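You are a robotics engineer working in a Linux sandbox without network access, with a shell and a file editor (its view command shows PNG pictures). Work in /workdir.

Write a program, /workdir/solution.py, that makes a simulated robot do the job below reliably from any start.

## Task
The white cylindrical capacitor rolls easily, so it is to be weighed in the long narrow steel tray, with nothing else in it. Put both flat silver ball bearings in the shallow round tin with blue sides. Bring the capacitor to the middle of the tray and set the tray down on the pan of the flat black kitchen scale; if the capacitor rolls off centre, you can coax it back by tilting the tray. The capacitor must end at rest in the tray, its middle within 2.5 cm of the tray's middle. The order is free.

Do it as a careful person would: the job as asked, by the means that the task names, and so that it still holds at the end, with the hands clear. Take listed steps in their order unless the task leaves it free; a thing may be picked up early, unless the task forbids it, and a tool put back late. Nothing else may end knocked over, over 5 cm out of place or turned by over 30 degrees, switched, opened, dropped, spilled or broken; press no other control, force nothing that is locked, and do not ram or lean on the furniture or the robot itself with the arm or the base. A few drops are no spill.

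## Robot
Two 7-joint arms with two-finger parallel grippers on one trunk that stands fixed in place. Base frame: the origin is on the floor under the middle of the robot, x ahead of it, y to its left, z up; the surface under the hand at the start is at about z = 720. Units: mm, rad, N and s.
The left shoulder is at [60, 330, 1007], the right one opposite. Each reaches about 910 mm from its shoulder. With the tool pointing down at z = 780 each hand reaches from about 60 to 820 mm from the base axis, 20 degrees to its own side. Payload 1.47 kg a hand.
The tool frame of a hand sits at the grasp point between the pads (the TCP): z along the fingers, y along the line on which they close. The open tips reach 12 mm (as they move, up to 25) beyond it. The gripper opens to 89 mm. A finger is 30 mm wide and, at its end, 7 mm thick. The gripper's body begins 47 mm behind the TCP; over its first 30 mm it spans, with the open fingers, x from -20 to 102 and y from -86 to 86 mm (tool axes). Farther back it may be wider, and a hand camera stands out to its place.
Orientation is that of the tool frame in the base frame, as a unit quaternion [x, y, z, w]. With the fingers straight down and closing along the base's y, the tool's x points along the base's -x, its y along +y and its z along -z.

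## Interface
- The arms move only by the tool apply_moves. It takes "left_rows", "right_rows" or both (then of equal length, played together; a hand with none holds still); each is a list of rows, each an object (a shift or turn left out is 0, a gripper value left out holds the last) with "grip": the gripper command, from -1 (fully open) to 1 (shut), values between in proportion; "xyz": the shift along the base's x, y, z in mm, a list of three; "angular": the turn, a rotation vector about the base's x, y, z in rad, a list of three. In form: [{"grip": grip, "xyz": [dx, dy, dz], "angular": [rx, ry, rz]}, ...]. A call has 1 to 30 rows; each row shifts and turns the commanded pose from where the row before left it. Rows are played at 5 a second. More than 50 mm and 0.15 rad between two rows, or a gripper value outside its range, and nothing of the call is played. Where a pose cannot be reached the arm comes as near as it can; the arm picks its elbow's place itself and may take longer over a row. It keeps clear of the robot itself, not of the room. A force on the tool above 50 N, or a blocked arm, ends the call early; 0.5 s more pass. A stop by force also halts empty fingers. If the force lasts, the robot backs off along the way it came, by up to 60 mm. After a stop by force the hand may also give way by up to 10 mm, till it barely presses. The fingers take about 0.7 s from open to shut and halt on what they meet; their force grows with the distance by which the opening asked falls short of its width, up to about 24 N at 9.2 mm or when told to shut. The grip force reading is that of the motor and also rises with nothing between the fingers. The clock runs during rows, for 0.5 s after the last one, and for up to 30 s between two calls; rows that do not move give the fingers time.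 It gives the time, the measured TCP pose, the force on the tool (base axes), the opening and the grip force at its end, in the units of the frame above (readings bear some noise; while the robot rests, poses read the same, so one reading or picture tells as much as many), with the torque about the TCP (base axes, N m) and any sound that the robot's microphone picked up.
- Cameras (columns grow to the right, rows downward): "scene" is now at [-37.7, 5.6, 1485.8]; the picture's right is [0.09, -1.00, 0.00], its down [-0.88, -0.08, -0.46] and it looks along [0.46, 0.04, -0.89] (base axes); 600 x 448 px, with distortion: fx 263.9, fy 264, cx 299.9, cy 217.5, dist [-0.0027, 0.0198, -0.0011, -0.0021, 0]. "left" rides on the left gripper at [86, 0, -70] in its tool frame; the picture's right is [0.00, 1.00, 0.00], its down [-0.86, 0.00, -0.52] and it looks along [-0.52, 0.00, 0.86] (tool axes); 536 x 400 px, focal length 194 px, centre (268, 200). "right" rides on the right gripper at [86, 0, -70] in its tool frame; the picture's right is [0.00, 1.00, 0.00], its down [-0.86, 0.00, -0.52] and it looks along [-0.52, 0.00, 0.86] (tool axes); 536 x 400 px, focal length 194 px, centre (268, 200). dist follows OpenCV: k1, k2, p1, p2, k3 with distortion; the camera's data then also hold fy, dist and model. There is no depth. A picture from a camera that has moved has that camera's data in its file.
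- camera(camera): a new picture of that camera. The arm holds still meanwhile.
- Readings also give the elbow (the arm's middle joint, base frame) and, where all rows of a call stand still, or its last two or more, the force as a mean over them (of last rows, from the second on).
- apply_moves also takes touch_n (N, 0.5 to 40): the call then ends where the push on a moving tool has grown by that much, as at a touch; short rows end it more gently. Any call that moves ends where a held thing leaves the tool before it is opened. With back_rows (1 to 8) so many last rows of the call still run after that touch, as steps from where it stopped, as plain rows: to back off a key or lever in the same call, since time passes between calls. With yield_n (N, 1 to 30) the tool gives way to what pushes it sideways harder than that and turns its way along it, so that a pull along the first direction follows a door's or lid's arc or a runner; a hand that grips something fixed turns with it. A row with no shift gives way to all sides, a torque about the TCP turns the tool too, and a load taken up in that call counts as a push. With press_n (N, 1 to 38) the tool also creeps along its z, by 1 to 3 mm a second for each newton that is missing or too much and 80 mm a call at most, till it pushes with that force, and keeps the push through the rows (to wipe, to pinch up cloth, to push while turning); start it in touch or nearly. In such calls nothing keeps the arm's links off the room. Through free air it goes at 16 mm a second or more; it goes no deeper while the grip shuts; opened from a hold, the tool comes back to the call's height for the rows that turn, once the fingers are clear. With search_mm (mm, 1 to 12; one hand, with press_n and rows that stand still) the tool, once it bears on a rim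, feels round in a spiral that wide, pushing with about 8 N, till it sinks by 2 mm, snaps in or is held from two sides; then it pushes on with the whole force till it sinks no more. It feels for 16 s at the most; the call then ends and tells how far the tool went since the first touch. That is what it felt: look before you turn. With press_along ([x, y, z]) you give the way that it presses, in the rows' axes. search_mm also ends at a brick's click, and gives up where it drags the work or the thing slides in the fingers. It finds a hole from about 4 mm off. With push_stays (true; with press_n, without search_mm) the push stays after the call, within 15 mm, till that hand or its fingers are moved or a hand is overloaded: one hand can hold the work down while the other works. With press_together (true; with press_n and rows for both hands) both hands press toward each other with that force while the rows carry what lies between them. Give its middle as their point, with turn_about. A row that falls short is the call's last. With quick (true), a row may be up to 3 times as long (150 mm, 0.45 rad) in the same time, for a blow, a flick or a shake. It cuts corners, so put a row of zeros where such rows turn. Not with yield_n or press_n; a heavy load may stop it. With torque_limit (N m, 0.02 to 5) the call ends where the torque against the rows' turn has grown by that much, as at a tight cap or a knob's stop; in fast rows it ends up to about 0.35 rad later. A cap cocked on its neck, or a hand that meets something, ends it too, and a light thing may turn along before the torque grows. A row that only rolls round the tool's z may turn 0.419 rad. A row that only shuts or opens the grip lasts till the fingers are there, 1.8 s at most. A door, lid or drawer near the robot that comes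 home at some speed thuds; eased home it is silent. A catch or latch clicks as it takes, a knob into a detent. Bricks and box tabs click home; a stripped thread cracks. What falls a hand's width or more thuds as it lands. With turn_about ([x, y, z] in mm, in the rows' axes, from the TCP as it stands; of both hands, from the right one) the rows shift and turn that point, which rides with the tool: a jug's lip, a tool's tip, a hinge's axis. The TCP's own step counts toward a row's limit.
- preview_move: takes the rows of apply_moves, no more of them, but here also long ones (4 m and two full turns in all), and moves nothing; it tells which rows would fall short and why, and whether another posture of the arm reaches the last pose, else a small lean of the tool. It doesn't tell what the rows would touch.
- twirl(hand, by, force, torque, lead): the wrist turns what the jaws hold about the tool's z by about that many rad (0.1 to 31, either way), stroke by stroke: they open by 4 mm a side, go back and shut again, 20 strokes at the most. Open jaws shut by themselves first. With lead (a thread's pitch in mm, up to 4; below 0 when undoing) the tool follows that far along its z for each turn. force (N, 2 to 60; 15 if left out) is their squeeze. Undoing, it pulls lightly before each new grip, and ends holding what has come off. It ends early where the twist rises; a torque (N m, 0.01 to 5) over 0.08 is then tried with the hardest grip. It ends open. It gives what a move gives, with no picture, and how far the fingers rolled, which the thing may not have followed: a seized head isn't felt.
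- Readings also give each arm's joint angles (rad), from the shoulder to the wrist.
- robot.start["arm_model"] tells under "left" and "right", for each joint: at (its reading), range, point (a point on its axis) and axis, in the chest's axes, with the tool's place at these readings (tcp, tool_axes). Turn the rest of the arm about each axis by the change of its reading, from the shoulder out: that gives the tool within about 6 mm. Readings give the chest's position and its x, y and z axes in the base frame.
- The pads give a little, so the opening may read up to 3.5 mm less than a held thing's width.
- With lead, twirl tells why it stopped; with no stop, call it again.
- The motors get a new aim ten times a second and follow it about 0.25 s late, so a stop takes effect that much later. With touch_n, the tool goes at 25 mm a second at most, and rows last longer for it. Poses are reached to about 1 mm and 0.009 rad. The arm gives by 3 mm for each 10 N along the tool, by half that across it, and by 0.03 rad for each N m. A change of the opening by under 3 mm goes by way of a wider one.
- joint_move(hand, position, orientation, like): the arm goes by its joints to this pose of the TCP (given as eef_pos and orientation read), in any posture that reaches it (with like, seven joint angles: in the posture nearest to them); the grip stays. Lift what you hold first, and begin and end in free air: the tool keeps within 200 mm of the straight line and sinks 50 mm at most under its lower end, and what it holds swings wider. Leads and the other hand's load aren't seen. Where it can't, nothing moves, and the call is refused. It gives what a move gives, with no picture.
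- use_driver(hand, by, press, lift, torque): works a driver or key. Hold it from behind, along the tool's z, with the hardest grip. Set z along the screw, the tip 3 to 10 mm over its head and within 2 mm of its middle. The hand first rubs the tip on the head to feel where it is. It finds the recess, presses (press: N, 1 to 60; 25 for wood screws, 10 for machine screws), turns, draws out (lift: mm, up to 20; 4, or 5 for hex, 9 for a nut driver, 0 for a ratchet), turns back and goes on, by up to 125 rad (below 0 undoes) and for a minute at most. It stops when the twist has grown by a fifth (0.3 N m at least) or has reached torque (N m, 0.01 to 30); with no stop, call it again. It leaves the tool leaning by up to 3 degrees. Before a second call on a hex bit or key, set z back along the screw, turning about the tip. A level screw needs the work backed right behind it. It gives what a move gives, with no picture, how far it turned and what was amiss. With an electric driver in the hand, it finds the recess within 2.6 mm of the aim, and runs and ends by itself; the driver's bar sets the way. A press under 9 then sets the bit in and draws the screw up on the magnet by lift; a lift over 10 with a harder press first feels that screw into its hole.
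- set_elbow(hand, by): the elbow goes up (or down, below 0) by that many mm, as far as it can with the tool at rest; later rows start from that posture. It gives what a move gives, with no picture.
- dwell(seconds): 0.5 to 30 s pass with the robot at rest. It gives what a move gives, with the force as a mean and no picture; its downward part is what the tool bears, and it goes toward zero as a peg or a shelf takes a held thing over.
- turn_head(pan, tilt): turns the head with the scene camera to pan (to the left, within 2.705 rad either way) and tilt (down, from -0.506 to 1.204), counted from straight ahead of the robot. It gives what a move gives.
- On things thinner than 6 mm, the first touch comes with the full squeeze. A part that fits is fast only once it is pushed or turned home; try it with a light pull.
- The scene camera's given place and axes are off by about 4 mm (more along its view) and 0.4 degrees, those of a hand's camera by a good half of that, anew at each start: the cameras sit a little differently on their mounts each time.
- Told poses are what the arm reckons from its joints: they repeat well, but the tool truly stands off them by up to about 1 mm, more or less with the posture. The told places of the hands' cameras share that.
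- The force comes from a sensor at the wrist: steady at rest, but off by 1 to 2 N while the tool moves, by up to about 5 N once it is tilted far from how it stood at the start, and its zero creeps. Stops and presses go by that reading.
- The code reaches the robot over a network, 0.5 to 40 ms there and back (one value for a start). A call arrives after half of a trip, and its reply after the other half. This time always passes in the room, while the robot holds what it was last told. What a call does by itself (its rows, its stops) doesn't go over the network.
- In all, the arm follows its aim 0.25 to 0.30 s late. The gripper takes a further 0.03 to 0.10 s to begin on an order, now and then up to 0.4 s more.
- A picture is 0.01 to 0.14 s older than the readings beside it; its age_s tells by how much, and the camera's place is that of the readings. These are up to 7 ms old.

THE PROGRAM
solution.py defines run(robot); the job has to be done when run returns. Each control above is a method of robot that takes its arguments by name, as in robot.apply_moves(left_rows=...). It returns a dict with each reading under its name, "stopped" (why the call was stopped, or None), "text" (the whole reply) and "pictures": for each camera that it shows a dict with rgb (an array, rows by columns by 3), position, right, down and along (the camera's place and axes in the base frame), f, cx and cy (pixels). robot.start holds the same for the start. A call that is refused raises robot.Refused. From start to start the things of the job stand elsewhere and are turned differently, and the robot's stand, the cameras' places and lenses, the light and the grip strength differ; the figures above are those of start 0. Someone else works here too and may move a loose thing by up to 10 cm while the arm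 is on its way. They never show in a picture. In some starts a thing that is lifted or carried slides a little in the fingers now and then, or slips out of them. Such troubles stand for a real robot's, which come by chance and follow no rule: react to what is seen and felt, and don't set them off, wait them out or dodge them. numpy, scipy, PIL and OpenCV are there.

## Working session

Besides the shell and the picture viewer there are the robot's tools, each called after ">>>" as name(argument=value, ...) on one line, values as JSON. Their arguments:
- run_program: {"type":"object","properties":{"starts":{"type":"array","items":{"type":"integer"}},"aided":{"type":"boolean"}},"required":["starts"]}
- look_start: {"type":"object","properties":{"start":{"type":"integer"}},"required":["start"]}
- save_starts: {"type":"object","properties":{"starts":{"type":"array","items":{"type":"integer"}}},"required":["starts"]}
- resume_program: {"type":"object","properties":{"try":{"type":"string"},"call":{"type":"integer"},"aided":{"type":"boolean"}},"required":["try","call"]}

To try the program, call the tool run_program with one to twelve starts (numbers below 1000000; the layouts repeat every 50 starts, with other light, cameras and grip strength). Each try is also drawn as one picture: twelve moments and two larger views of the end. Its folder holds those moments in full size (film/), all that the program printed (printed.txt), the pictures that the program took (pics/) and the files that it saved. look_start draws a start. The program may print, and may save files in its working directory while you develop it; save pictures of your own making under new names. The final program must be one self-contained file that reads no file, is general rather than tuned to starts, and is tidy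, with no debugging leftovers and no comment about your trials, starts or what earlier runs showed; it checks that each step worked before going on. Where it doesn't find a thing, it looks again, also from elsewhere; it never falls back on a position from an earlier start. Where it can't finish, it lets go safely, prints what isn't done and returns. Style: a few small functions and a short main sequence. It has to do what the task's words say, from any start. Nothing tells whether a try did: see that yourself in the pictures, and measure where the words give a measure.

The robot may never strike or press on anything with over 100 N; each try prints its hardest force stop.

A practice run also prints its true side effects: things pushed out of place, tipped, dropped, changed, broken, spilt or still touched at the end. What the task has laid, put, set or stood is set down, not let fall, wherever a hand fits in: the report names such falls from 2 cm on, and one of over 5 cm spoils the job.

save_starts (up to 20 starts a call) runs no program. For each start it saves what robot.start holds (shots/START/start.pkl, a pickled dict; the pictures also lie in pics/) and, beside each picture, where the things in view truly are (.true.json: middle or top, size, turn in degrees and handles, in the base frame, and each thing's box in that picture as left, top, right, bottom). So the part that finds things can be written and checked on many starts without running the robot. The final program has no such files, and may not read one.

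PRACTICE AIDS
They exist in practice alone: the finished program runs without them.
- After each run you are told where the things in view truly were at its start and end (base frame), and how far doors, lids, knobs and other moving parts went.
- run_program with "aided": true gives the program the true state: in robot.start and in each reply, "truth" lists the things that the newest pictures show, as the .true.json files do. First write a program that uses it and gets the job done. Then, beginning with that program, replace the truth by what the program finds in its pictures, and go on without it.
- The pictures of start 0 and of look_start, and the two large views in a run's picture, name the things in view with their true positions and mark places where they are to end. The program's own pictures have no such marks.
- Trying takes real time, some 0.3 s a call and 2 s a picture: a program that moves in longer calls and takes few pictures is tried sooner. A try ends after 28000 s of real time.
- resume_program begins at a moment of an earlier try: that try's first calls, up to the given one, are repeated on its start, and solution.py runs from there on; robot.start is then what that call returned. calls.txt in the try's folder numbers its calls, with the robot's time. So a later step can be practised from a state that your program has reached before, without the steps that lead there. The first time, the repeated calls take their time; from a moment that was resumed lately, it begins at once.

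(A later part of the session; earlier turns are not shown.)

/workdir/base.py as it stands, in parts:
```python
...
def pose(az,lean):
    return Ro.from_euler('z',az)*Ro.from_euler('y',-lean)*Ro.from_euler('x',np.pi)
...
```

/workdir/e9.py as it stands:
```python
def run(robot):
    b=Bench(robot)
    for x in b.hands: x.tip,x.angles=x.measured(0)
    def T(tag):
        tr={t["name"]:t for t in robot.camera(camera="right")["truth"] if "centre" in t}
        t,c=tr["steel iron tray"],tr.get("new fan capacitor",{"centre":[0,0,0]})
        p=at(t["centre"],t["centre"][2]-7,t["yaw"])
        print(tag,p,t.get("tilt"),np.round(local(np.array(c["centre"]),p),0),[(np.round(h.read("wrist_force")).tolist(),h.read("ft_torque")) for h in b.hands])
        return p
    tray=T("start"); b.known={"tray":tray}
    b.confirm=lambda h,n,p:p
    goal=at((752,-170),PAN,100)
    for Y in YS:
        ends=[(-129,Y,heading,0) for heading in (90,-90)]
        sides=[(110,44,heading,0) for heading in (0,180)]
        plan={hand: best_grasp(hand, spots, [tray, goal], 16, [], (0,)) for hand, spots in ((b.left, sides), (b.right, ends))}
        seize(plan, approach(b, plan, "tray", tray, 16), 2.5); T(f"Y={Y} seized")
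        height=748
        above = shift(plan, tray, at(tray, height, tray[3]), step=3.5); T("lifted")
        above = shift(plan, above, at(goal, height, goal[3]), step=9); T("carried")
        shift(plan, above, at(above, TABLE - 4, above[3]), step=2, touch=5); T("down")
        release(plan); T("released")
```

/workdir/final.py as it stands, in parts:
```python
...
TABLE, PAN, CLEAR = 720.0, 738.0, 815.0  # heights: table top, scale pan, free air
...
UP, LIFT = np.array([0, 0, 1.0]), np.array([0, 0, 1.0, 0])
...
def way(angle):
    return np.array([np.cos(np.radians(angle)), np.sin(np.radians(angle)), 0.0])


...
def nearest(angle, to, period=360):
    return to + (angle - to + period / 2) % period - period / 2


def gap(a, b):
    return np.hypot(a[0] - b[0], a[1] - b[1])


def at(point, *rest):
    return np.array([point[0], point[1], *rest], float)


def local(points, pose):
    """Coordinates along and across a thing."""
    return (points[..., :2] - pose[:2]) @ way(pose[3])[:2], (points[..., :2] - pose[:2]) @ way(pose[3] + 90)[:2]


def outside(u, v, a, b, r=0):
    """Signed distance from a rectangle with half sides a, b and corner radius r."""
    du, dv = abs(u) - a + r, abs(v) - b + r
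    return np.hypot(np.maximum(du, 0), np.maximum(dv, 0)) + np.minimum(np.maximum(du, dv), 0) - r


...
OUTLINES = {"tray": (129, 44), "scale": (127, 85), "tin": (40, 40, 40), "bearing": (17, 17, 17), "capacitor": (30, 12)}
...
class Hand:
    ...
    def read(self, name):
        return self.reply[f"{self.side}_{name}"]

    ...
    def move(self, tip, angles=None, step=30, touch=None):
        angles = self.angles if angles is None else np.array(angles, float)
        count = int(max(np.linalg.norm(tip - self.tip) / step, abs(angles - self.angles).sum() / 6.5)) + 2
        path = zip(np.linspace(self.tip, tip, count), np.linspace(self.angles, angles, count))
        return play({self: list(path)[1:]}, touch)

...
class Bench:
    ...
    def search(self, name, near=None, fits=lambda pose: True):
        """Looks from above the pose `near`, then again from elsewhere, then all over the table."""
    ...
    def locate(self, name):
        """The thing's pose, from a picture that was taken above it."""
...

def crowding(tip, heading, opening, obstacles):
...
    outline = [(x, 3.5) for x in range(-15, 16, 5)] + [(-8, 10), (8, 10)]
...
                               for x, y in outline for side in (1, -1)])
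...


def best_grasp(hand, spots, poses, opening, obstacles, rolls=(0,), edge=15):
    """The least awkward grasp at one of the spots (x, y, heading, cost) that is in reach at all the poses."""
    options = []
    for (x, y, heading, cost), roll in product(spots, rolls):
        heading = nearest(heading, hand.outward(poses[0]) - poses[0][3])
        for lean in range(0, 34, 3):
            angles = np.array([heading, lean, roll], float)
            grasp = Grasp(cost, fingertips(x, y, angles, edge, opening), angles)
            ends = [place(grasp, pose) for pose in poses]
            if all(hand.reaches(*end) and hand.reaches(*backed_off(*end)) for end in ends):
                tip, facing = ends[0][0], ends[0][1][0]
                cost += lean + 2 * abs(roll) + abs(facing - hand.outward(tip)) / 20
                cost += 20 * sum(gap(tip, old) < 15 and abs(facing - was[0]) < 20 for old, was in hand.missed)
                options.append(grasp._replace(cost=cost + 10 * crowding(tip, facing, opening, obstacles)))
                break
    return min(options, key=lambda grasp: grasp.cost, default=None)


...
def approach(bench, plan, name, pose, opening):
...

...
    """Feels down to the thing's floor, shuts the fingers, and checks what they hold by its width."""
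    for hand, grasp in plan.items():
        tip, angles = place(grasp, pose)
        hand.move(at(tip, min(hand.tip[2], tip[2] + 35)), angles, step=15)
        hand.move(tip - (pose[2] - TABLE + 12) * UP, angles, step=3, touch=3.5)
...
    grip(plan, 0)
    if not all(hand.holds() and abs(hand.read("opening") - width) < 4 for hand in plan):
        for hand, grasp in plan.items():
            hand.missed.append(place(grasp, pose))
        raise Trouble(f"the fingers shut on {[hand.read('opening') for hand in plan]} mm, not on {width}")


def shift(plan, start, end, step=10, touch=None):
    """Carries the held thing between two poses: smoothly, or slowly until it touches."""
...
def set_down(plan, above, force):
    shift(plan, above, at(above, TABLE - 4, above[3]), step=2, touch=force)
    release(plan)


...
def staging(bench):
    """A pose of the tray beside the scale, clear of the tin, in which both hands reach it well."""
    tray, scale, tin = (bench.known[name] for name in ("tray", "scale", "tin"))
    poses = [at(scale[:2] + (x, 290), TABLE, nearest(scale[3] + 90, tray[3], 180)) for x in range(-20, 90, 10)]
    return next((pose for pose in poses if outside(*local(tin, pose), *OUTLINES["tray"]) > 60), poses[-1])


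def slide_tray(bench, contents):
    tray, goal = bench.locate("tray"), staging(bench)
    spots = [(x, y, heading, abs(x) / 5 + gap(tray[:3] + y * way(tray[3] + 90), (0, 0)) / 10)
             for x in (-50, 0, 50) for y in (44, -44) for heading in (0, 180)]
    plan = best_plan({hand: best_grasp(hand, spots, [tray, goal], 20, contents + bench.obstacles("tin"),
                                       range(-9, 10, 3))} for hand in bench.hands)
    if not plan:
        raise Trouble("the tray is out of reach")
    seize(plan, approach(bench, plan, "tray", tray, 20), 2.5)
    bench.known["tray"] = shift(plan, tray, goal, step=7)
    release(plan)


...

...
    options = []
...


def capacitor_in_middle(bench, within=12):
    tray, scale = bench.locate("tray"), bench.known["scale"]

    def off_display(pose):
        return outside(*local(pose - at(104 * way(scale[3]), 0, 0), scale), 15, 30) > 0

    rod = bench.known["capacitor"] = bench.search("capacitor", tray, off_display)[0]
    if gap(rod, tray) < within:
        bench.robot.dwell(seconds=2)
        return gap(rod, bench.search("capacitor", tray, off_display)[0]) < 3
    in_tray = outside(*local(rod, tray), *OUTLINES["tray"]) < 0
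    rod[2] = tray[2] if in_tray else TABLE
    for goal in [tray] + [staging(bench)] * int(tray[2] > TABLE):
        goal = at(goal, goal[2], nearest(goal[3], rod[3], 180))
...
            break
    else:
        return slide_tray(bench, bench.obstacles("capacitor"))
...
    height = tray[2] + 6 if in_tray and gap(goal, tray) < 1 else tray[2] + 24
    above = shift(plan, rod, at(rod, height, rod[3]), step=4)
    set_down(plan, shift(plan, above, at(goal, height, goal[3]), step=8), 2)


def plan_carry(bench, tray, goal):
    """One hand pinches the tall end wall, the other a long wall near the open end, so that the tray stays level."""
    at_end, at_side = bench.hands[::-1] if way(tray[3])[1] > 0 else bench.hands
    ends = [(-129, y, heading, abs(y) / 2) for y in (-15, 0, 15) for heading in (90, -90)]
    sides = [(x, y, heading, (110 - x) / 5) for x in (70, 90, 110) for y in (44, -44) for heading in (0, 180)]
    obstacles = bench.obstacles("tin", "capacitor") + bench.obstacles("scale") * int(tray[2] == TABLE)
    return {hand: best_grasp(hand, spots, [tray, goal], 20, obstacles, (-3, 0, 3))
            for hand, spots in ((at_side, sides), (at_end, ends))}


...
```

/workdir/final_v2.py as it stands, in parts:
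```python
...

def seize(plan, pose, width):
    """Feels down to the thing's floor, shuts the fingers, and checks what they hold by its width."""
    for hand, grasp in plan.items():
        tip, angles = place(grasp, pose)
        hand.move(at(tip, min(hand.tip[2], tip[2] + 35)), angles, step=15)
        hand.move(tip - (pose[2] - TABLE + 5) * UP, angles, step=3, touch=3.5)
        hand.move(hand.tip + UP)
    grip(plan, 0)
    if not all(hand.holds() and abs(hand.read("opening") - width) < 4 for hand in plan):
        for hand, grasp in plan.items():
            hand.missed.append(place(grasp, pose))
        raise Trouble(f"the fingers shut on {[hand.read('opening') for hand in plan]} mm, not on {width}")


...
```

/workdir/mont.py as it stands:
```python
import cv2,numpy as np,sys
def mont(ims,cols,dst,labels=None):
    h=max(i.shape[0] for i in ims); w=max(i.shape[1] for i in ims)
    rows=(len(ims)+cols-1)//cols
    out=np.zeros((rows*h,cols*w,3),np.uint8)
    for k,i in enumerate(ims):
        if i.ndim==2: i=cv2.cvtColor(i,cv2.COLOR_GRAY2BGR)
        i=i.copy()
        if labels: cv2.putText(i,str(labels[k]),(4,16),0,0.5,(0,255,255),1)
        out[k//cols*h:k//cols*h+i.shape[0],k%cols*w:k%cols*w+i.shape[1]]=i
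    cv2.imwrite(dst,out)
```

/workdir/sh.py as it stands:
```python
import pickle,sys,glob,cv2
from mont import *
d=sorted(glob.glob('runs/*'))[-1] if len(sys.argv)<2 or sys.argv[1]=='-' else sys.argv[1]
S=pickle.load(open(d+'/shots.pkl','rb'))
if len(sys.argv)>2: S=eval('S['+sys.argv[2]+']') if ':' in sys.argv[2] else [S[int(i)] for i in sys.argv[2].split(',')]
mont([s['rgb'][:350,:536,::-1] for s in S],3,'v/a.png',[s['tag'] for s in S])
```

```bash
cd /workdir && python3 - <<'E'
s=open('final.py').read()
def rep(a,b,n=1):
    global s
    assert s.count(a)==n,(s.count(a),a); s=s.replace(a,b)
def between(a,b,new):
    global s
    i=s.index(a); j=s.index(b,i); s=s[:i]+new+s[j:]
between('def crowding','def best_grasp','''def crowding(tip, heading, opening, obstacles):
    """By how much the open fingers lack room, staying on the tip's side of each obstacle's outline."""
    outline = [(x, 3.5) for x in range(-15, 16, 5)] + [(-8, 10), (8, 10)]
    points = np.array([tip] + [tip + x * way(heading) + side * (opening / 2 + y) * way(heading + 90)
                               for x, y in outline for side in (1, -1)])
    rooms = [outside(*local(points, pose), *OUTLINES[name]) for name, pose in obstacles]
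    return sum(max(0, 6 - min(np.sign(room[0]) * room[1:])) for room in rooms)


''')
rep('''def seize(plan, pose, width):''','''def seize(plan, pose, width, clearance=1):''')
rep('''(pose[2] - TABLE + 5) * UP, angles, step=3, touch=3.5)
        hand.move(hand.tip + UP)''','''(pose[2] - TABLE + 12) * UP, angles, step=3, touch=3.5)
        hand.move(hand.tip + clearance * UP)''')
between('def capacitor_in_middle','def plan_carry','''def plan_capacitor(bench, rod, goal, tray):
    """A grasp by its sides or, where a wall is in the way, by its ends: (plan, opening, width, clearance)."""
    walls = tray + at(60 * way(tray[3]), 0, 0) * (0 < local(rod, tray)[0] < 129)  # fingers pass over the low lip
    options = []
    for heading, cost, *fingers in (0, 0, 40, 25, 1), (90, 15, 72, 52, 9):
        spots = [(*(by * way(heading))[:2], heading + flip, cost + abs(by)) for by in (-8, 0, 8) for flip in (0, 180)]
        for hand in bench.hands:
            obstacles = [("tray", walls)] + bench.obstacles("tin")
            if grasp := best_grasp(hand, spots, [rod, goal], fingers[0], obstacles, range(-12, 13, 3)):
                options.append((grasp.cost, ({hand: grasp}, *fingers)))
    return min(options, key=lambda option: option[0], default=(0, None))[1]


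def capacitor_in_middle(bench, within=12):
    tray, scale = bench.locate("tray"), bench.known["scale"]

    def off_display(pose):
        return outside(*local(pose - at(104 * way(scale[3]), 0, 0), scale), 15, 30) > 0

    rod = bench.known["capacitor"] = bench.search("capacitor", tray, off_display)[0]
    if gap(rod, tray) < within:
        bench.robot.dwell(seconds=2)
        return gap(rod, bench.search("capacitor", tray, off_display)[0]) < 3
    in_tray = outside(*local(rod, tray), *OUTLINES["tray"]) < 0
    rod[2] = tray[2] if in_tray else TABLE
    for goal in [tray] + [staging(bench)] * int(tray[2] > TABLE):
        goal = at(goal, goal[2], nearest(goal[3], rod[3], 180))
        if choice := plan_capacitor(bench, rod, goal, tray):
            break
    else:
        return slide_tray(bench, bench.obstacles("capacitor"))
    plan, opening, width, clearance = choice
    rod = approach(bench, plan, "capacitor", rod, opening)
    seize(plan, rod, width, clearance)
    height = tray[2] + 6 if in_tray and gap(goal, tray) < 1 else tray[2] + 24
    above = shift(plan, rod, at(rod, height, rod[3]), step=4)
    set_down(plan, shift(plan, above, at(goal, height, goal[3]), step=8), 2)


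''')
rep('[tray, goal], 16,','[tray, goal], 20,',2)
rep('"tray", tray, 16)','"tray", tray, 20)',2)
open('final.py','w').write(s)
E
cat final.py dbg.py > solution.py; python3 sh.py runs/021_start69 31,27,33; sed -n 38,42p runs/021_start69/log.txt | cut -c1-120
```

```text
    search tin #29+1 [417.5,87,720,0] err 1.1
tray_on_scale t=209
    search scale #30+1 [703.5,-219,720,0] err 1.8
    search tray #31+1 [719.5,64.5,720,90] err 5.5
capacitor_in_middle t=220
```

>>> run_program(starts=[107,109,110,111,114,115,117,118])

```text
start 107: the program crashed; ended at 251 s after 139 calls; force stops 0; side effects: new capacitor is still touched; picture: runs/024_start107/film.png
truly, at the start (base frame, mm): ball bearing middle [677.0, 1.0, 727.0], turned 98.0 degrees; shallow liner tin middle [547.0, 38.0, 731.0], turned 175.0 degrees; ball bearing middle [686.0, -58.0, 727.0], turned 98.0 degrees; new fan capacitor middle [651.0, 120.0, 734.0], turned 98.0 degrees; steel iron tray top [674.0, 21.0, 722.0], turned 98.0 degrees; steel iron tray middle [674.0, 21.0, 727.0], turned 98.0 degrees; kitchen scale pan top [702.0, -270.0, 738.0], turned 90.0 degrees; steel varnish cup middle [535.0, -230.0, 751.0], turned 90.0 degrees; open varnish tin middle [535.0, -340.0, 763.0], turned 90.0 degrees; wiping rag middle [534.0, -77.0, 723.0], its own corners [[595.0, -140.0, 723.0], [584.0, -12.0, 723.0], [476.0, -15.0, 724.0], [487.0, -143.0, 723.0]], 100% lying open; insulation film square middle [507.0, 278.0, 720.0], its own corners [[522.0, 272.0, 720.0], [514.0, 293.0, 720.0], [492.0, 285.0, 720.0], [500.0, 263.0, 720.0]], 100% lying open; insulation film square middle [545.0, 270.0, 720.0], its own corners [[550.0, 254.0, 720.0], [561.0, 274.0, 720.0],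 [540.0, 286.0, 720.0], [529.0, 266.0, 720.0]], 100% lying open; fibre slot wedge middle [508.0, 139.0, 721.0], turned 104.0 degrees; kitchen scale middle [720.0, -270.0, 729.0], turned 90.0 degrees; insulation film square middle [507.0, 314.0, 720.0], its own corners [[523.0, 313.0, 720.0], [509.0, 331.0, 720.0], [490.0, 316.0, 720.0], [505.0, 298.0, 720.0]], 100% lying open; fibre slot wedge middle [527.0, 135.0, 721.0], turned 96.0 degrees
truly, at the end (base frame, mm): ball bearing middle [536.0, 21.0, 729.0], turned 177.0 degrees; shallow liner tin middle [547.0, 36.0, 731.0], turned 175.0 degrees; ball bearing middle [559.0, 50.0, 729.0], turned -26.0 degrees; new fan capacitor middle [647.0, 120.0, 734.0], turned 99.0 degrees; steel iron tray top [674.0, 21.0, 722.0], turned 98.0 degrees; steel iron tray middle [674.0, 21.0, 727.0], turned 98.0 degrees; kitchen scale pan top [702.0, -270.0, 738.0], turned 90.0 degrees; fibre slot wedge middle [565.0, 135.0, 721.0], turned 80.0 degrees; fibre slot wedge middle [546.0, 139.0, 721.0], turned 88.0 degrees; fibre slot wedge middle [527.0, 135.0, 721.0], turned 96.0 degrees; fibre slot wedge middle [508.0, 139.0, 721.0], turned 104.0 degrees; insulation film square middle [545.0, 270.0, 720.0], its own corners [[550.0, 254.0, 720.0], [561.0, 274.0, 720.0], [540.0, 286.0, 720.0], [529.0, 266.0, 720.0]], 100% lying open; insulation film square middle [507.0, 278.0, 720.0], its own corners [[522.0, 272.0, 720.0], [514.0, 293.0, 720.0], [492.0, 285.0, 720.0], [500.0, 263.0, 720.0]], 100% lying open; insulation film square middle [545.0, 306.0, 720.0], its own corners [[554.0, 292.0, 720.0], [559.0, 315.0, 720.0], [536.0, 320.0, 720.0], [531.0, 298.0, 720.0]], 100% lying open; wiping rag middle [534.0, -77.0, 723.0], its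 own corners [[595.0, -140.0, 723.0], [584.0, -12.0, 723.0], [476.0, -15.0, 724.0], [487.0, -143.0, 723.0]], 100% lying open; insulation film square middle [507.0, 314.0, 720.0], its own corners [[523.0, 313.0, 720.0], [509.0, 331.0, 720.0], [490.0, 316.0, 720.0], [505.0, 298.0, 720.0]], 100% lying open
truly, parts that move: kitchen scale tare button slides from 0 (shut) to 2 (open) mm: -0 at the start, -0 to -0 on the way, -0 at the end
Traceback (most recent call last):
  File "solution.py", line 710, in run
    try: _run(robot)
         ~~~~^^^^^^^
  File "solution.py", line 639, in run
    if steps[0](bench):
       ~~~~~~~~^^^^^^^
  File "solution.py", line 694, in g
    try: r = f(*a, **k)
             ~^^^^^^^^^
  File "solution.py", line 600, in tray_on_scale
    if not capacitor_in_middle(bench, within=45):
           ~~~~~~~~~~~~~~~~~~~^^^^^^^^^^^^^^^^^^
  File "solution.py", line 694, in g
    try: r = f(*a, **k)
             ~^^^^^^^^^
  File "solution.py", line 580, in capacitor_in_middle
    seize(plan, rod, width, clearance)
    ~~~~~^^^^^^^^^^^^^^^^^^^^^^^^^^^^^
  File "solution.py", line 698, in g
    if after: log(after(r, *a, **k))
                  ~~~~~^^^^^^^^^^^^
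TypeError: <lambda>() takes 4 positional arguments but 5 were given

start 109: the program crashed; ended at 225 s after 127 calls; force stops 0; side effects: new capacitor is still touched; picture: runs/024_start109/film.png
truly, at the start (base frame, mm): ball bearing middle [768.0, 59.0, 727.0], turned 137.0 degrees; shallow liner tin middle [502.0, 111.0, 731.0], turned 44.0 degrees; ball bearing middle [811.0, 17.0, 727.0], turned 137.0 degrees; new fan capacitor middle [674.0, 135.0, 734.0], turned 137.0 degrees; steel iron tray top [753.0, 72.0, 722.0], turned 137.0 degrees; steel iron tray middle [753.0, 72.0, 727.0], turned 137.0 degrees; kitchen scale pan top [702.0, -220.0, 738.0], turned 90.0 degrees; steel varnish cup middle [535.0, -180.0, 751.0], turned 90.0 degrees; open varnish tin middle [535.0, -290.0, 763.0], turned 90.0 degrees; wiping rag middle [534.0, -27.0, 723.0], its own corners [[595.0, -90.0, 723.0], [584.0, 38.0, 723.0], [476.0, 35.0, 724.0], [487.0, -93.0, 723.0]], 100% lying open; kitchen scale middle [720.0, -220.0, 729.0], turned 90.0 degrees; fan rotor middle [320.0, 219.0, 743.0], turned 90.0 degrees; motor shell middle [320.0, -160.0, 734.0], turned 90.0 degrees; kitchen scale tare button middle [806.0, -165.0, 739.0], slid to -0.0 (shut 0.0, open 2.0); fibre slot wedge middle [508.0, 189.0, 721.0], turned 104.0 degrees; fibre slot wedge middle [527.0, 185.0, 721.0], turned 96.0 degrees
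truly, at the end (base frame, mm): ball bearing middle [491.0, 93.0, 729.0], turned -157.0 degrees; shallow liner tin middle [501.0, 110.0, 731.0], turned 44.0 degrees; ball bearing middle [512.0, 125.0, 729.0], turned 46.0 degrees; new fan capacitor middle [672.0, 132.0, 734.0], turned 136.0 degrees; steel iron tray top [755.0, 72.0, 722.0], turned 137.0 degrees; steel iron tray middle [755.0, 72.0, 727.0], turned 137.0 degrees; kitchen scale pan top [702.0, -220.0, 738.0], turned 90.0 degrees; fibre slot wedge middle [565.0, 185.0, 721.0], turned 80.0 degrees; fibre slot wedge middle [546.0, 189.0, 721.0], turned 88.0 degrees; fibre slot wedge middle [527.0, 185.0, 721.0], turned 96.0 degrees; fibre slot wedge middle [508.0, 189.0, 721.0], turned 104.0 degrees; wiping rag middle [534.0, -27.0, 723.0], its own corners [[595.0, -90.0, 723.0], [584.0, 38.0, 723.0], [476.0, 35.0, 724.0], [487.0, -93.0, 723.0]], 100% lying open; insulation film square middle [545.0, 320.0, 720.0], its own corners [[550.0, 304.0, 720.0], [561.0, 324.0, 720.0], [540.0, 336.0, 720.0], [529.0, 316.0, 720.0]], 100% lying open; insulation film strip middle [852.0, 305.0, 732.0], its own corners [[899.0, 249.0, 720.0], [752.0, 322.0, 720.0], [752.0, 322.0, 744.0], [899.0, 249.0, 744.0]], 15% lying open; insulation film square middle [507.0, 328.0, 720.0], its own corners [[522.0, 322.0, 720.0], [514.0, 343.0, 720.0], [492.0, 335.0, 720.0], [500.0, 313.0, 720.0]], 100% lying open; insulation film square middle [545.0, 356.0, 720.0], its own corners [[554.0, 342.0, 720.0], [559.0, 365.0, 720.0], [536.0, 370.0, 720.0], [531.0, 348.0, 720.0]], 100% lying open
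truly, parts that move: kitchen scale tare button slides from 0 (shut) to 2 (open) mm: -0 at the start, -0 to -0 on the way, -0 at the end
Traceback (most recent call last):
  File "solution.py", line 710, in run
    try: _run(robot)
         ~~~~^^^^^^^
  File "solution.py", line 639, in run
    if steps[0](bench):
       ~~~~~~~~^^^^^^^
  File "solution.py", line 694, in g
    try: r = f(*a, **k)
             ~^^^^^^^^^
  File "solution.py", line 600, in tray_on_scale
    if not capacitor_in_middle(bench, within=45):
           ~~~~~~~~~~~~~~~~~~~^^^^^^^^^^^^^^^^^^
  File "solution.py", line 694, in g
    try: r = f(*a, **k)
             ~^^^^^^^^^
  File "solution.py", line 580, in capacitor_in_middle
    seize(plan, rod, width, clearance)
    ~~~~~^^^^^^^^^^^^^^^^^^^^^^^^^^^^^
  File "solution.py", line 698, in g
    if after: log(after(r, *a, **k))
                  ~~~~~^^^^^^^^^^^^
TypeError: <lambda>() takes 4 positional arguments but 5 were given

start 110: the program crashed; ended at 294 s after 178 calls; force stops 0; side effects: new capacitor is still touched; picture: runs/024_start110/film.png
truly, at the start (base frame, mm): ball bearing middle [667.0, 74.0, 727.0], turned 80.0 degrees; shallow liner tin middle [448.0, 155.0, 731.0], turned -73.0 degrees; ball bearing middle [657.0, 14.0, 727.0], turned 80.0 degrees; new fan capacitor middle [680.0, 194.0, 734.0], turned 80.0 degrees; steel iron tray top [671.0, 93.0, 722.0], turned 80.0 degrees; steel iron tray middle [671.0, 93.0, 727.0], turned 80.0 degrees; kitchen scale pan top [702.0, -220.0, 738.0], turned 90.0 degrees; steel varnish cup middle [535.0, -180.0, 751.0], turned 90.0 degrees; open varnish tin middle [535.0, -290.0, 763.0], turned 90.0 degrees; kitchen scale middle [720.0, -220.0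, 729.0], turned 90.0 degrees; wiping rag middle [534.0, -27.0, 723.0], its own corners [[595.0, -90.0, 723.0], [584.0, 38.0, 723.0], [476.0, 35.0, 724.0], [487.0, -93.0, 723.0]], 100% lying open; fan rotor middle [320.0, 219.0, 743.0], turned 90.0 degrees; kitchen scale tare button middle [806.0, -165.0, 739.0], slid to -0.0 (shut 0.0, open 2.0); fibre slot wedge middle [527.0, 185.0, 721.0], turned 96.0 degrees; fibre slot wedge middle [546.0, 189.0, 721.0], turned 88.0 degrees; fibre slot wedge middle [565.0, 185.0, 721.0], turned 80.0 degrees
truly, at the end (base frame, mm): ball bearing middle [439.0, 137.0, 729.0], turned 166.0 degrees; shallow liner tin middle [450.0, 153.0, 731.0], turned -74.0 degrees; ball bearing middle [461.0, 168.0, 729.0], turned -180.0 degrees; new fan capacitor middle [676.0, 195.0, 734.0], turned 80.0 degrees; steel iron tray top [671.0, 93.0, 722.0], turned 80.0 degrees; steel iron tray middle [671.0, 93.0, 727.0], turned 80.0 degrees; kitchen scale pan top [702.0, -220.0, 738.0], turned 90.0 degrees; fibre slot wedge middle [565.0, 185.0, 721.0], turned 80.0 degrees; fibre slot wedge middle [546.0, 189.0, 721.0], turned 88.0 degrees; fibre slot wedge middle [527.0, 185.0, 721.0], turned 96.0 degrees; fibre slot wedge middle [508.0, 189.0, 721.0], turned 104.0 degrees; insulation film square middle [545.0, 320.0, 720.0], its own corners [[550.0, 304.0, 720.0], [561.0, 324.0, 720.0], [540.0, 336.0, 720.0], [529.0, 316.0, 720.0]], 100% lying open; insulation film strip middle [852.0, 305.0, 732.0], its own corners [[899.0, 249.0, 720.0], [752.0, 322.0, 720.0], [752.0, 322.0, 744.0], [899.0, 249.0, 744.0]], 15% lying open; insulation film square middle [545.0, 356.0, 720.0], its own corners [[554.0, 342.0, 720.0], [559.0, 365.0, 720.0],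 [536.0, 370.0, 720.0], [531.0, 348.0, 720.0]], 100% lying open; insulation film square middle [507.0, 328.0, 720.0], its own corners [[522.0, 322.0, 720.0], [514.0, 343.0, 720.0], [492.0, 335.0, 720.0], [500.0, 313.0, 720.0]], 100% lying open; insulation film square middle [545.0, 392.0, 720.0], its own corners [[558.0, 382.0, 720.0], [556.0, 405.0, 720.0], [532.0, 403.0, 720.0], [534.0, 380.0, 720.0]], 100% lying open
truly, parts that move: kitchen scale tare button slides from 0 (shut) to 2 (open) mm: -0 at the start, -0 to -0 on the way, -0 at the end
bearings_in_tin: the tin is no longer where it was
Traceback (most recent call last):
  File "solution.py", line 710, in run
    try: _run(robot)
         ~~~~^^^^^^^
  File "solution.py", line 639, in run
    if steps[0](bench):
       ~~~~~~~~^^^^^^^
  File "solution.py", line 694, in g
    try: r = f(*a, **k)
             ~^^^^^^^^^
  File "solution.py", line 600, in tray_on_scale
    if not capacitor_in_middle(bench, within=45):
           ~~~~~~~~~~~~~~~~~~~^^^^^^^^^^^^^^^^^^
  File "solution.py", line 694, in g
    try: r = f(*a, **k)
             ~^^^^^^^^^
  File "solution.py", line 580, in capacitor_in_middle
    seize(plan, rod, width, clearance)
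    ~~~~~^^^^^^^^^^^^^^^^^^^^^^^^^^^^^
  File "solution.py", line 698, in g
    if after: log(after(r, *a, **k))
                  ~~~~~^^^^^^^^^^^^
TypeError: <lambda>() takes 4 positional arguments but 5 were given

start 111: the program crashed; ended at 243 s after 139 calls; force stops 0; side effects: iron tray is still touched; new capacitor is still touched; picture: runs/024_start111/film.png
truly, at the start (base frame, mm): ball bearing middle [733.0, 38.0, 727.0], turned 93.0 degrees; shallow liner tin middle [447.0, 101.0, 731.0], turned 6.0 degrees; ball bearing middle [736.0, -22.0, 727.0], turned 93.0 degrees; new fan capacitor middle [718.0, 159.0, 734.0], turned 93.0 degrees; steel iron tray top [732.0, 58.0, 722.0], turned 93.0 degrees; steel iron tray middle [732.0, 58.0, 727.0], turned 93.0 degrees; kitchen scale pan top [702.0, -220.0, 738.0], turned 90.0 degrees; fan rotor middle [320.0, 219.0, 743.0], turned 90.0 degrees; steel varnish cup middle [535.0, -180.0, 751.0], turned 90.0 degrees; open varnish tin middle [535.0, -290.0, 763.0], turned 90.0 degrees; fibre slot wedge middle [508.0, 189.0, 721.0], turned 104.0 degrees; motor shell middle [320.0, -160.0, 734.0], turned 90.0 degrees; insulation film square middle [507.0, 328.0, 720.0], its own corners [[522.0, 322.0, 720.0], [514.0, 343.0, 720.0], [492.0, 335.0, 720.0], [500.0, 313.0, 720.0]], 100% lying open; insulation film square middle [545.0, 320.0, 720.0], its own corners [[550.0, 304.0, 720.0], [561.0, 324.0, 720.0], [540.0, 336.0, 720.0], [529.0, 316.0, 720.0]], 100% lying open; insulation film square middle [507.0, 364.0, 720.0], its own corners [[523.0, 363.0, 720.0], [509.0, 381.0, 720.0], [490.0, 366.0, 720.0], [504.0, 348.0, 720.0]], 100% lying open; rewound round stator middle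 [320.0, -20.0, 738.0], turned 90.0 degrees
truly, at the end (base frame, mm): ball bearing middle [437.0, 84.0, 729.0], turned 174.0 degrees; shallow liner tin middle [449.0, 99.0, 731.0], turned 7.0 degrees; ball bearing middle [459.0, 113.0, 729.0], turned -24.0 degrees; new fan capacitor middle [717.0, 159.0, 734.0], turned 93.0 degrees; steel iron tray top [732.0, 58.0, 722.0], turned 93.0 degrees; steel iron tray middle [732.0, 58.0, 727.0], turned 93.0 degrees; kitchen scale pan top [702.0, -220.0, 738.0], turned 90.0 degrees; fibre slot wedge middle [565.0, 185.0, 721.0], turned 80.0 degrees; fibre slot wedge middle [546.0, 189.0, 721.0], turned 88.0 degrees; fibre slot wedge middle [527.0, 185.0, 721.0], turned 96.0 degrees; insulation film strip middle [852.0, 305.0, 732.0], its own corners [[899.0, 249.0, 720.0], [752.0, 322.0, 720.0], [752.0, 322.0, 744.0], [899.0, 249.0, 744.0]], 15% lying open; fibre slot wedge middle [508.0, 189.0, 721.0], turned 104.0 degrees; insulation film square middle [545.0, 320.0, 720.0], its own corners [[550.0, 304.0, 720.0], [561.0, 324.0, 720.0], [540.0, 336.0, 720.0], [529.0, 316.0, 720.0]], 100% lying open; open varnish tin middle [535.0, -290.0, 763.0], turned 90.0 degrees; wiping rag middle [534.0, -27.0, 723.0], its own corners [[595.0, -90.0, 723.0], [584.0, 38.0, 723.0], [476.0, 35.0, 724.0], [487.0, -93.0, 723.0]], 100% lying open; insulation film square middle [545.0, 356.0, 720.0], its own corners [[554.0, 342.0, 720.0], [559.0, 365.0, 720.0], [536.0, 370.0, 720.0], [531.0, 348.0, 720.0]], 100% lying open
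truly, parts that move: kitchen scale tare button slides from 0 (shut) to 2 (open) mm: -0 at the start, -0 to -0 on the way, -0 at the end
Traceback (most recent call last):
  File "solution.py", line 710, in run
    try: _run(robot)
         ~~~~^^^^^^^
  File "solution.py", line 639, in run
    if steps[0](bench):
       ~~~~~~~~^^^^^^^
  File "solution.py", line 694, in g
    try: r = f(*a, **k)
             ~^^^^^^^^^
  File "solution.py", line 600, in tray_on_scale
    if not capacitor_in_middle(bench, within=45):
           ~~~~~~~~~~~~~~~~~~~^^^^^^^^^^^^^^^^^^
  File "solution.py", line 694, in g
    try: r = f(*a, **k)
             ~^^^^^^^^^
  File "solution.py", line 580, in capacitor_in_middle
    seize(plan, rod, width, clearance)
    ~~~~~^^^^^^^^^^^^^^^^^^^^^^^^^^^^^
  File "solution.py", line 698, in g
    if after: log(after(r, *a, **k))
                  ~~~~~^^^^^^^^^^^^
TypeError: <lambda>() takes 4 positional arguments but 5 were given

start 114: the program crashed; ended at 252 s after 139 calls; force stops 0; side effects: iron tray is still touched; new capacitor is still touched; picture: runs/024_start114/film.png
truly, at the start (base frame, mm): ball bearing middle [773.0, 29.0, 727.0], turned 110.0 degrees; shallow liner tin middle [475.0, 100.0, 731.0], turned 14.0 degrees; ball bearing middle [793.0, -27.0, 727.0], turned 110.0 degrees; new fan capacitor middle [724.0, 140.0, 734.0], turned 110.0 degrees; steel iron tray top [766.0, 48.0, 722.0], turned 110.0 degrees; steel iron tray middle [766.0, 48.0, 727.0], turned 110.0 degrees; kitchen scale pan top [702.0, -220.0, 738.0], turned 90.0 degrees; open varnish tin middle [535.0, -290.0, 763.0], turned 90.0 degrees; steel varnish cup middle [535.0, -180.0, 751.0], turned 90.0 degrees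; kitchen scale middle [720.0, -220.0, 729.0], turned 90.0 degrees; fan rotor middle [320.0, 219.0, 743.0], turned 90.0 degrees; pressboard terminal plate middle [710.0, -420.0, 722.0], turned 90.0 degrees; fibre slot wedge middle [527.0, 185.0, 721.0], turned 96.0 degrees; insulation film square middle [507.0, 328.0, 720.0], its own corners [[522.0, 322.0, 720.0], [514.0, 343.0, 720.0], [492.0, 335.0, 720.0], [500.0, 313.0, 720.0]], 100% lying open; fibre slot wedge middle [546.0, 189.0, 721.0], turned 88.0 degrees; wiping rag middle [534.0, -27.0, 723.0], its own corners [[595.0, -90.0, 723.0], [584.0, 38.0, 723.0], [476.0, 35.0, 724.0], [487.0, -93.0, 723.0]], 100% lying open
truly, at the end (base frame, mm): ball bearing middle [467.0, 81.0, 729.0], turned -170.0 degrees; shallow liner tin middle [476.0, 98.0, 731.0], turned 14.0 degrees; ball bearing middle [485.0, 114.0, 729.0], turned 9.0 degrees; new fan capacitor middle [724.0, 141.0, 734.0], turned 111.0 degrees; steel iron tray top [766.0, 48.0, 722.0], turned 110.0 degrees; steel iron tray middle [766.0, 48.0, 727.0], turned 110.0 degrees; kitchen scale pan top [702.0, -220.0, 738.0], turned 90.0 degrees; fibre slot wedge middle [565.0, 185.0, 721.0], turned 80.0 degrees; fibre slot wedge middle [546.0, 189.0, 721.0], turned 88.0 degrees; fibre slot wedge middle [527.0, 185.0, 721.0], turned 96.0 degrees; insulation film strip middle [852.0, 305.0, 732.0], its own corners [[899.0, 249.0, 720.0], [752.0, 322.0, 720.0], [752.0, 322.0, 744.0], [899.0, 249.0, 744.0]], 15% lying open; fibre slot wedge middle [508.0, 189.0, 721.0], turned 104.0 degrees; insulation film square middle [545.0, 320.0, 720.0], its own corners [[550.0, 304.0, 720.0], [561.0, 324.0, 720.0], [540.0, 336.0, 720.0], [529.0, 316.0, 720.0]],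 100% lying open; wiping rag middle [534.0, -27.0, 723.0], its own corners [[595.0, -90.0, 723.0], [584.0, 38.0, 723.0], [476.0, 35.0, 724.0], [487.0, -93.0, 723.0]], 100% lying open; open varnish tin middle [535.0, -290.0, 763.0], turned 90.0 degrees; insulation film square middle [545.0, 356.0, 720.0], its own corners [[554.0, 342.0, 720.0], [559.0, 365.0, 720.0], [536.0, 370.0, 720.0], [531.0, 348.0, 720.0]], 100% lying open
truly, parts that move: kitchen scale tare button slides from 0 (shut) to 2 (open) mm: -0 at the start, -0 to -0 on the way, -0 at the end
Traceback (most recent call last):
  File "solution.py", line 710, in run
    try: _run(robot)
         ~~~~^^^^^^^
  File "solution.py", line 639, in run
    if steps[0](bench):
       ~~~~~~~~^^^^^^^
  File "solution.py", line 694, in g
    try: r = f(*a, **k)
             ~^^^^^^^^^
  File "solution.py", line 600, in tray_on_scale
    if not capacitor_in_middle(bench, within=45):
           ~~~~~~~~~~~~~~~~~~~^^^^^^^^^^^^^^^^^^
  File "solution.py", line 694, in g
    try: r = f(*a, **k)
             ~^^^^^^^^^
  File "solution.py", line 580, in capacitor_in_middle
    seize(plan, rod, width, clearance)
    ~~~~~^^^^^^^^^^^^^^^^^^^^^^^^^^^^^
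  File "solution.py", line 698, in g
    if after: log(after(r, *a, **k))
                  ~~~~~^^^^^^^^^^^^
TypeError: <lambda>() takes 4 positional arguments but 5 were given

start 115: the program crashed; ended at 276 s after 165 calls; force stops 0; side effects: new capacitor is still touched; picture: runs/024_start115/film.png
truly, at the start (base frame, mm): ball bearing middle [801.0, 87.0, 727.0], turned 101.0 degrees; shallow liner tin middle [524.0, 121.0, 731.0], turned 106.0 degrees; ball bearing middle [812.0, 28.0, 727.0], turned 101.0 degrees; new fan capacitor middle [769.0, 204.0, 734.0], turned 101.0 degrees; steel iron tray top [797.0, 107.0, 722.0], turned 101.0 degrees; steel iron tray middle [797.0, 107.0, 727.0], turned 101.0 degrees; kitchen scale pan top [752.0, -220.0, 738.0], turned 90.0 degrees; insulation film square middle [557.0, 328.0, 720.0], its own corners [[572.0, 322.0, 720.0], [564.0, 343.0, 720.0], [542.0, 334.0, 720.0], [550.0, 313.0, 720.0]], 100% lying open; insulation film square middle [557.0, 364.0, 720.0], its own corners [[574.0, 362.0, 720.0], [559.0, 380.0, 720.0], [540.0, 366.0, 720.0], [555.0, 348.0, 720.0]], 100% lying open; fan rotor middle [370.0, 219.0, 743.0], turned 90.0 degrees; motor shell middle [370.0, -160.0, 734.0], turned 90.0 degrees; rewound round stator middle [370.0, -20.0, 738.0], turned 90.0 degrees; insulation film square middle [595.0, 320.0, 720.0], its own corners [[600.0, 304.0, 720.0], [611.0, 324.0, 720.0], [590.0, 336.0, 720.0], [579.0, 316.0, 720.0]], 100% lying open; insulation film square middle [557.0, 400.0, 720.0], its own corners [[573.0, 403.0, 720.0], [554.0, 416.0, 720.0], [541.0, 397.0, 720.0], [560.0, 384.0, 720.0]], 100% lying open; insulation film square middle [595.0,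 356.0, 720.0], its own corners [[604.0, 342.0, 720.0], [609.0, 365.0, 720.0], [586.0, 370.0, 720.0], [581.0, 348.0, 720.0]], 100% lying open; steel varnish cup middle [585.0, -180.0, 751.0], turned 90.0 degrees
truly, at the end (base frame, mm): ball bearing middle [534.0, 134.0, 729.0], turned 166.0 degrees; shallow liner tin middle [524.0, 119.0, 731.0], turned 107.0 degrees; ball bearing middle [513.0, 103.0, 729.0], turned 178.0 degrees; new fan capacitor middle [766.0, 204.0, 734.0], turned 101.0 degrees; steel iron tray top [797.0, 107.0, 722.0], turned 101.0 degrees; steel iron tray middle [797.0, 107.0, 727.0], turned 101.0 degrees; kitchen scale pan top [752.0, -220.0, 738.0], turned 90.0 degrees; fibre slot wedge middle [615.0, 185.0, 721.0], turned 80.0 degrees; fibre slot wedge middle [596.0, 189.0, 721.0], turned 88.0 degrees; insulation film strip middle [902.0, 305.0, 732.0], its own corners [[949.0, 249.0, 720.0], [802.0, 322.0, 720.0], [802.0, 322.0, 744.0], [949.0, 249.0, 744.0]], 15% lying open; fibre slot wedge middle [577.0, 185.0, 721.0], turned 96.0 degrees; insulation film square middle [595.0, 320.0, 720.0], its own corners [[600.0, 304.0, 720.0], [611.0, 324.0, 720.0], [590.0, 336.0, 720.0], [579.0, 316.0, 720.0]], 100% lying open; insulation film square middle [595.0, 356.0, 720.0], its own corners [[604.0, 342.0, 720.0], [609.0, 365.0, 720.0], [586.0, 370.0, 720.0], [581.0, 348.0, 720.0]], 100% lying open; insulation film square middle [557.0, 328.0, 720.0], its own corners [[572.0, 322.0, 720.0], [564.0, 343.0, 720.0], [542.0, 334.0, 720.0], [550.0, 313.0, 720.0]], 100% lying open; small motor rotor middle [781.0, 454.0, 740.0], turned 152.0 degrees; insulation film square middle [595.0, 392.0, 720.0], its own corners [[608.0, 381.0, 720.0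], [606.0, 404.0, 720.0], [582.0, 403.0, 720.0], [584.0, 380.0, 720.0]], 100% lying open
truly, parts that move: kitchen scale tare button slides from 0 (shut) to 2 (open) mm: -0 at the start, -0 to -0 on the way, -0 at the end
bearings_in_tin: the tin is no longer where it was
Traceback (most recent call last):
  File "solution.py", line 710, in run
    try: _run(robot)
         ~~~~^^^^^^^
  File "solution.py", line 639, in run
    if steps[0](bench):
       ~~~~~~~~^^^^^^^
  File "solution.py", line 694, in g
    try: r = f(*a, **k)
             ~^^^^^^^^^
  File "solution.py", line 600, in tray_on_scale
    if not capacitor_in_middle(bench, within=45):
           ~~~~~~~~~~~~~~~~~~~^^^^^^^^^^^^^^^^^^
  File "solution.py", line 694, in g
    try: r = f(*a, **k)
             ~^^^^^^^^^
  File "solution.py", line 580, in capacitor_in_middle
    seize(plan, rod, width, clearance)
    ~~~~~^^^^^^^^^^^^^^^^^^^^^^^^^^^^^
  File "solution.py", line 698, in g
    if after: log(after(r, *a, **k))
                  ~~~~~^^^^^^^^^^^^
TypeError: <lambda>() takes 4 positional arguments but 5 were given

start 117: the program crashed; ended at 230 s after 135 calls; force stops 0; side effects: new capacitor is still touched; picture: runs/024_start117/film.png
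truly, at the start (base frame, mm): ball bearing middle [720.0, 50.0, 727.0], turned 90.0 degrees; shallow liner tin middle [468.0, 99.0, 731.0], turned 112.0 degrees; ball bearing middle [720.0, -10.0, 727.0], turned 90.0 degrees; new fan capacitor middle [711.0, 171.0, 734.0], turned 90.0 degrees; steel iron tray top [720.0, 70.0, 722.0], turned 90.0 degrees; steel iron tray middle [720.0, 70.0, 727.0], turned 90.0 degrees; kitchen scale pan top [702.0, -220.0, 738.0], turned 90.0 degrees; steel varnish cup middle [535.0, -180.0, 751.0], turned 90.0 degrees; fan rotor middle [320.0, 219.0, 743.0], turned 90.0 degrees; motor shell middle [320.0, -160.0, 734.0], turned 90.0 degrees; open varnish tin middle [535.0, -290.0, 763.0], turned 90.0 degrees; fibre slot wedge middle [508.0, 189.0, 721.0], turned 104.0 degrees; rewound round stator middle [320.0, -20.0, 738.0], turned 90.0 degrees; wiping rag middle [534.0, -27.0, 723.0], its own corners [[595.0, -90.0, 723.0], [584.0, 38.0, 723.0], [476.0, 35.0, 724.0], [487.0, -93.0, 723.0]], 100% lying open; insulation film square middle [507.0, 328.0, 720.0], its own corners [[522.0, 322.0, 720.0], [514.0, 343.0, 720.0], [492.0, 335.0, 720.0], [500.0, 313.0, 720.0]], 100% lying open; insulation film square middle [545.0, 320.0, 720.0], its own corners [[550.0, 304.0, 720.0], [561.0, 324.0, 720.0], [540.0, 336.0, 720.0], [529.0, 316.0, 720.0]], 100% lying open
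truly, at the end (base frame, mm): ball bearing middle [455.0, 83.0, 729.0], turned 172.0 degrees; shallow liner tin middle [467.0, 97.0, 731.0], turned 112.0 degrees; ball bearing middle [478.0, 112.0, 729.0], turned -7.0 degrees; new fan capacitor middle [712.0, 171.0, 734.0], turned 90.0 degrees; steel iron tray top [720.0, 70.0, 722.0], turned 90.0 degrees; steel iron tray middle [720.0, 70.0, 727.0], turned 90.0 degrees; kitchen scale pan top [702.0, -220.0, 738.0], turned 90.0 degrees; fibre slot wedge middle [565.0, 185.0, 721.0], turned 80.0 degrees; fibre slot wedge middle [546.0, 189.0, 721.0], turned 88.0 degrees; fibre slot wedge middle [527.0, 185.0, 721.0], turned 96.0 degrees; insulation film strip middle [852.0, 305.0, 732.0], its own corners [[899.0, 249.0, 720.0], [752.0, 322.0, 720.0], [752.0, 322.0, 744.0], [899.0, 249.0, 744.0]], 15% lying open; fibre slot wedge middle [508.0, 189.0, 721.0], turned 104.0 degrees; insulation film square middle [545.0, 320.0, 720.0], its own corners [[550.0, 304.0, 720.0], [561.0, 324.0, 720.0], [540.0, 336.0, 720.0], [529.0, 316.0, 720.0]], 100% lying open; insulation film square middle [545.0, 356.0, 720.0], its own corners [[554.0, 342.0, 720.0], [559.0, 365.0, 720.0], [536.0, 370.0, 720.0], [531.0, 348.0, 720.0]], 100% lying open; insulation film square middle [507.0, 328.0, 720.0], its own corners [[522.0, 322.0, 720.0], [514.0, 343.0, 720.0], [492.0, 335.0, 720.0], [500.0, 313.0, 720.0]], 100% lying open; open varnish tin middle [535.0, -290.0, 763.0], turned 90.0 degrees
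truly, parts that move: kitchen scale tare button slides from 0 (shut) to 2 (open) mm: -0 at the start, -0 to -0 on the way, -0 at the end
Traceback (most recent call last):
  File "solution.py", line 710, in run
    try: _run(robot)
         ~~~~^^^^^^^
  File "solution.py", line 639, in run
    if steps[0](bench):
       ~~~~~~~~^^^^^^^
  File "solution.py", line 694, in g
    try: r = f(*a, **k)
             ~^^^^^^^^^
  File "solution.py", line 600, in tray_on_scale
    if not capacitor_in_middle(bench, within=45):
           ~~~~~~~~~~~~~~~~~~~^^^^^^^^^^^^^^^^^^
  File "solution.py", line 694, in g
    try: r = f(*a, **k)
             ~^^^^^^^^^
  File "solution.py", line 580, in capacitor_in_middle
    seize(plan, rod, width, clearance)
    ~~~~~^^^^^^^^^^^^^^^^^^^^^^^^^^^^^
  File "solution.py", line 698, in g
    if after: log(after(r, *a, **k))
                  ~~~~~^^^^^^^^^^^^
TypeError: <lambda>() takes 4 positional arguments but 5 were given

start 118: the program crashed; ended at 229 s after 135 calls; force stops 0; side effects: new capacitor is still touched; picture: runs/024_start118/film.png
truly, at the start (base frame, mm): ball bearing middle [746.0, 95.0, 727.0], turned 86.0 degrees; shallow liner tin middle [455.0, 162.0, 731.0], turned -88.0 degrees; ball bearing middle [742.0, 36.0, 727.0], turned 86.0 degrees; new fan capacitor middle [747.0, 217.0, 734.0], turned 86.0 degrees; steel iron tray top [748.0, 115.0, 722.0], turned 86.0 degrees; steel iron tray middle [748.0, 115.0, 727.0], turned 86.0 degrees; kitchen scale pan top [702.0, -170.0, 738.0], turned 90.0 degrees; steel varnish cup middle [535.0, -130.0, 751.0], turned 90.0 degrees; open varnish tin middle [535.0, -240.0, 763.0], turned 90.0 degrees; motor shell middle [320.0, -110.0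, 734.0], turned 90.0 degrees; fan rotor middle [320.0, 269.0, 743.0], turned 90.0 degrees; wiping rag middle [534.0, 23.0, 723.0], its own corners [[595.0, -40.0, 723.0], [584.0, 88.0, 723.0], [476.0, 85.0, 724.0], [487.0, -43.0, 723.0]], 100% lying open; rewound round stator middle [320.0, 30.0, 738.0], turned 90.0 degrees; fibre slot wedge middle [508.0, 239.0, 721.0], turned 104.0 degrees; fibre slot wedge middle [527.0, 235.0, 721.0], turned 96.0 degrees; fibre slot wedge middle [546.0, 239.0, 721.0], turned 88.0 degrees
truly, at the end (base frame, mm): ball bearing middle [446.0, 142.0, 729.0], turned 161.0 degrees; shallow liner tin middle [454.0, 159.0, 731.0], turned -87.0 degrees; ball bearing middle [464.0, 175.0, 729.0], turned 1.0 degrees; new fan capacitor middle [744.0, 216.0, 734.0], turned 86.0 degrees; steel iron tray top [748.0, 115.0, 722.0], turned 86.0 degrees; steel iron tray middle [748.0, 115.0, 727.0], turned 86.0 degrees; kitchen scale pan top [702.0, -170.0, 738.0], turned 90.0 degrees; insulation film strip middle [852.0, 355.0, 732.0], its own corners [[899.0, 299.0, 720.0], [752.0, 372.0, 720.0], [752.0, 372.0, 744.0], [899.0, 299.0, 744.0]], 15% lying open; fibre slot wedge middle [565.0, 235.0, 721.0], turned 80.0 degrees; fibre slot wedge middle [546.0, 239.0, 721.0], turned 88.0 degrees; fibre slot wedge middle [527.0, 235.0, 721.0], turned 96.0 degrees; fibre slot wedge middle [508.0, 239.0, 721.0], turned 104.0 degrees; insulation film square middle [545.0, 370.0, 720.0], its own corners [[550.0, 354.0, 720.0], [561.0, 374.0, 720.0], [540.0, 386.0, 720.0], [529.0, 366.0, 720.0]], 100% lying open; bare square stator middle [896.0, 425.0, 729.0], turned 98.0 degrees; insulation film square middle [545.0, 406.0, 720.0], its own corners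 [[554.0, 392.0, 720.0], [559.0, 415.0, 720.0], [536.0, 420.0, 720.0], [531.0, 398.0, 720.0]], 100% lying open; small motor rotor middle [731.0, 504.0, 740.0], turned 152.0 degrees
truly, parts that move: kitchen scale tare button slides from 0 (shut) to 2 (open) mm: -0 at the start, -0 to -0 on the way, -0 at the end
Traceback (most recent call last):
  File "solution.py", line 710, in run
    try: _run(robot)
         ~~~~^^^^^^^
  File "solution.py", line 639, in run
    if steps[0](bench):
       ~~~~~~~~^^^^^^^
  File "solution.py", line 694, in g
    try: r = f(*a, **k)
             ~^^^^^^^^^
  File "solution.py", line 600, in tray_on_scale
    if not capacitor_in_middle(bench, within=45):
           ~~~~~~~~~~~~~~~~~~~^^^^^^^^^^^^^^^^^^
  File "solution.py", line 694, in g
    try: r = f(*a, **k)
             ~^^^^^^^^^
  File "solution.py", line 580, in capacitor_in_middle
    seize(plan, rod, width, clearance)
    ~~~~~^^^^^^^^^^^^^^^^^^^^^^^^^^^^^
  File "solution.py", line 698, in g
    if after: log(after(r, *a, **k))
                  ~~~~~^^^^^^^^^^^^
TypeError: <lambda>() takes 4 positional arguments but 5 were given
```

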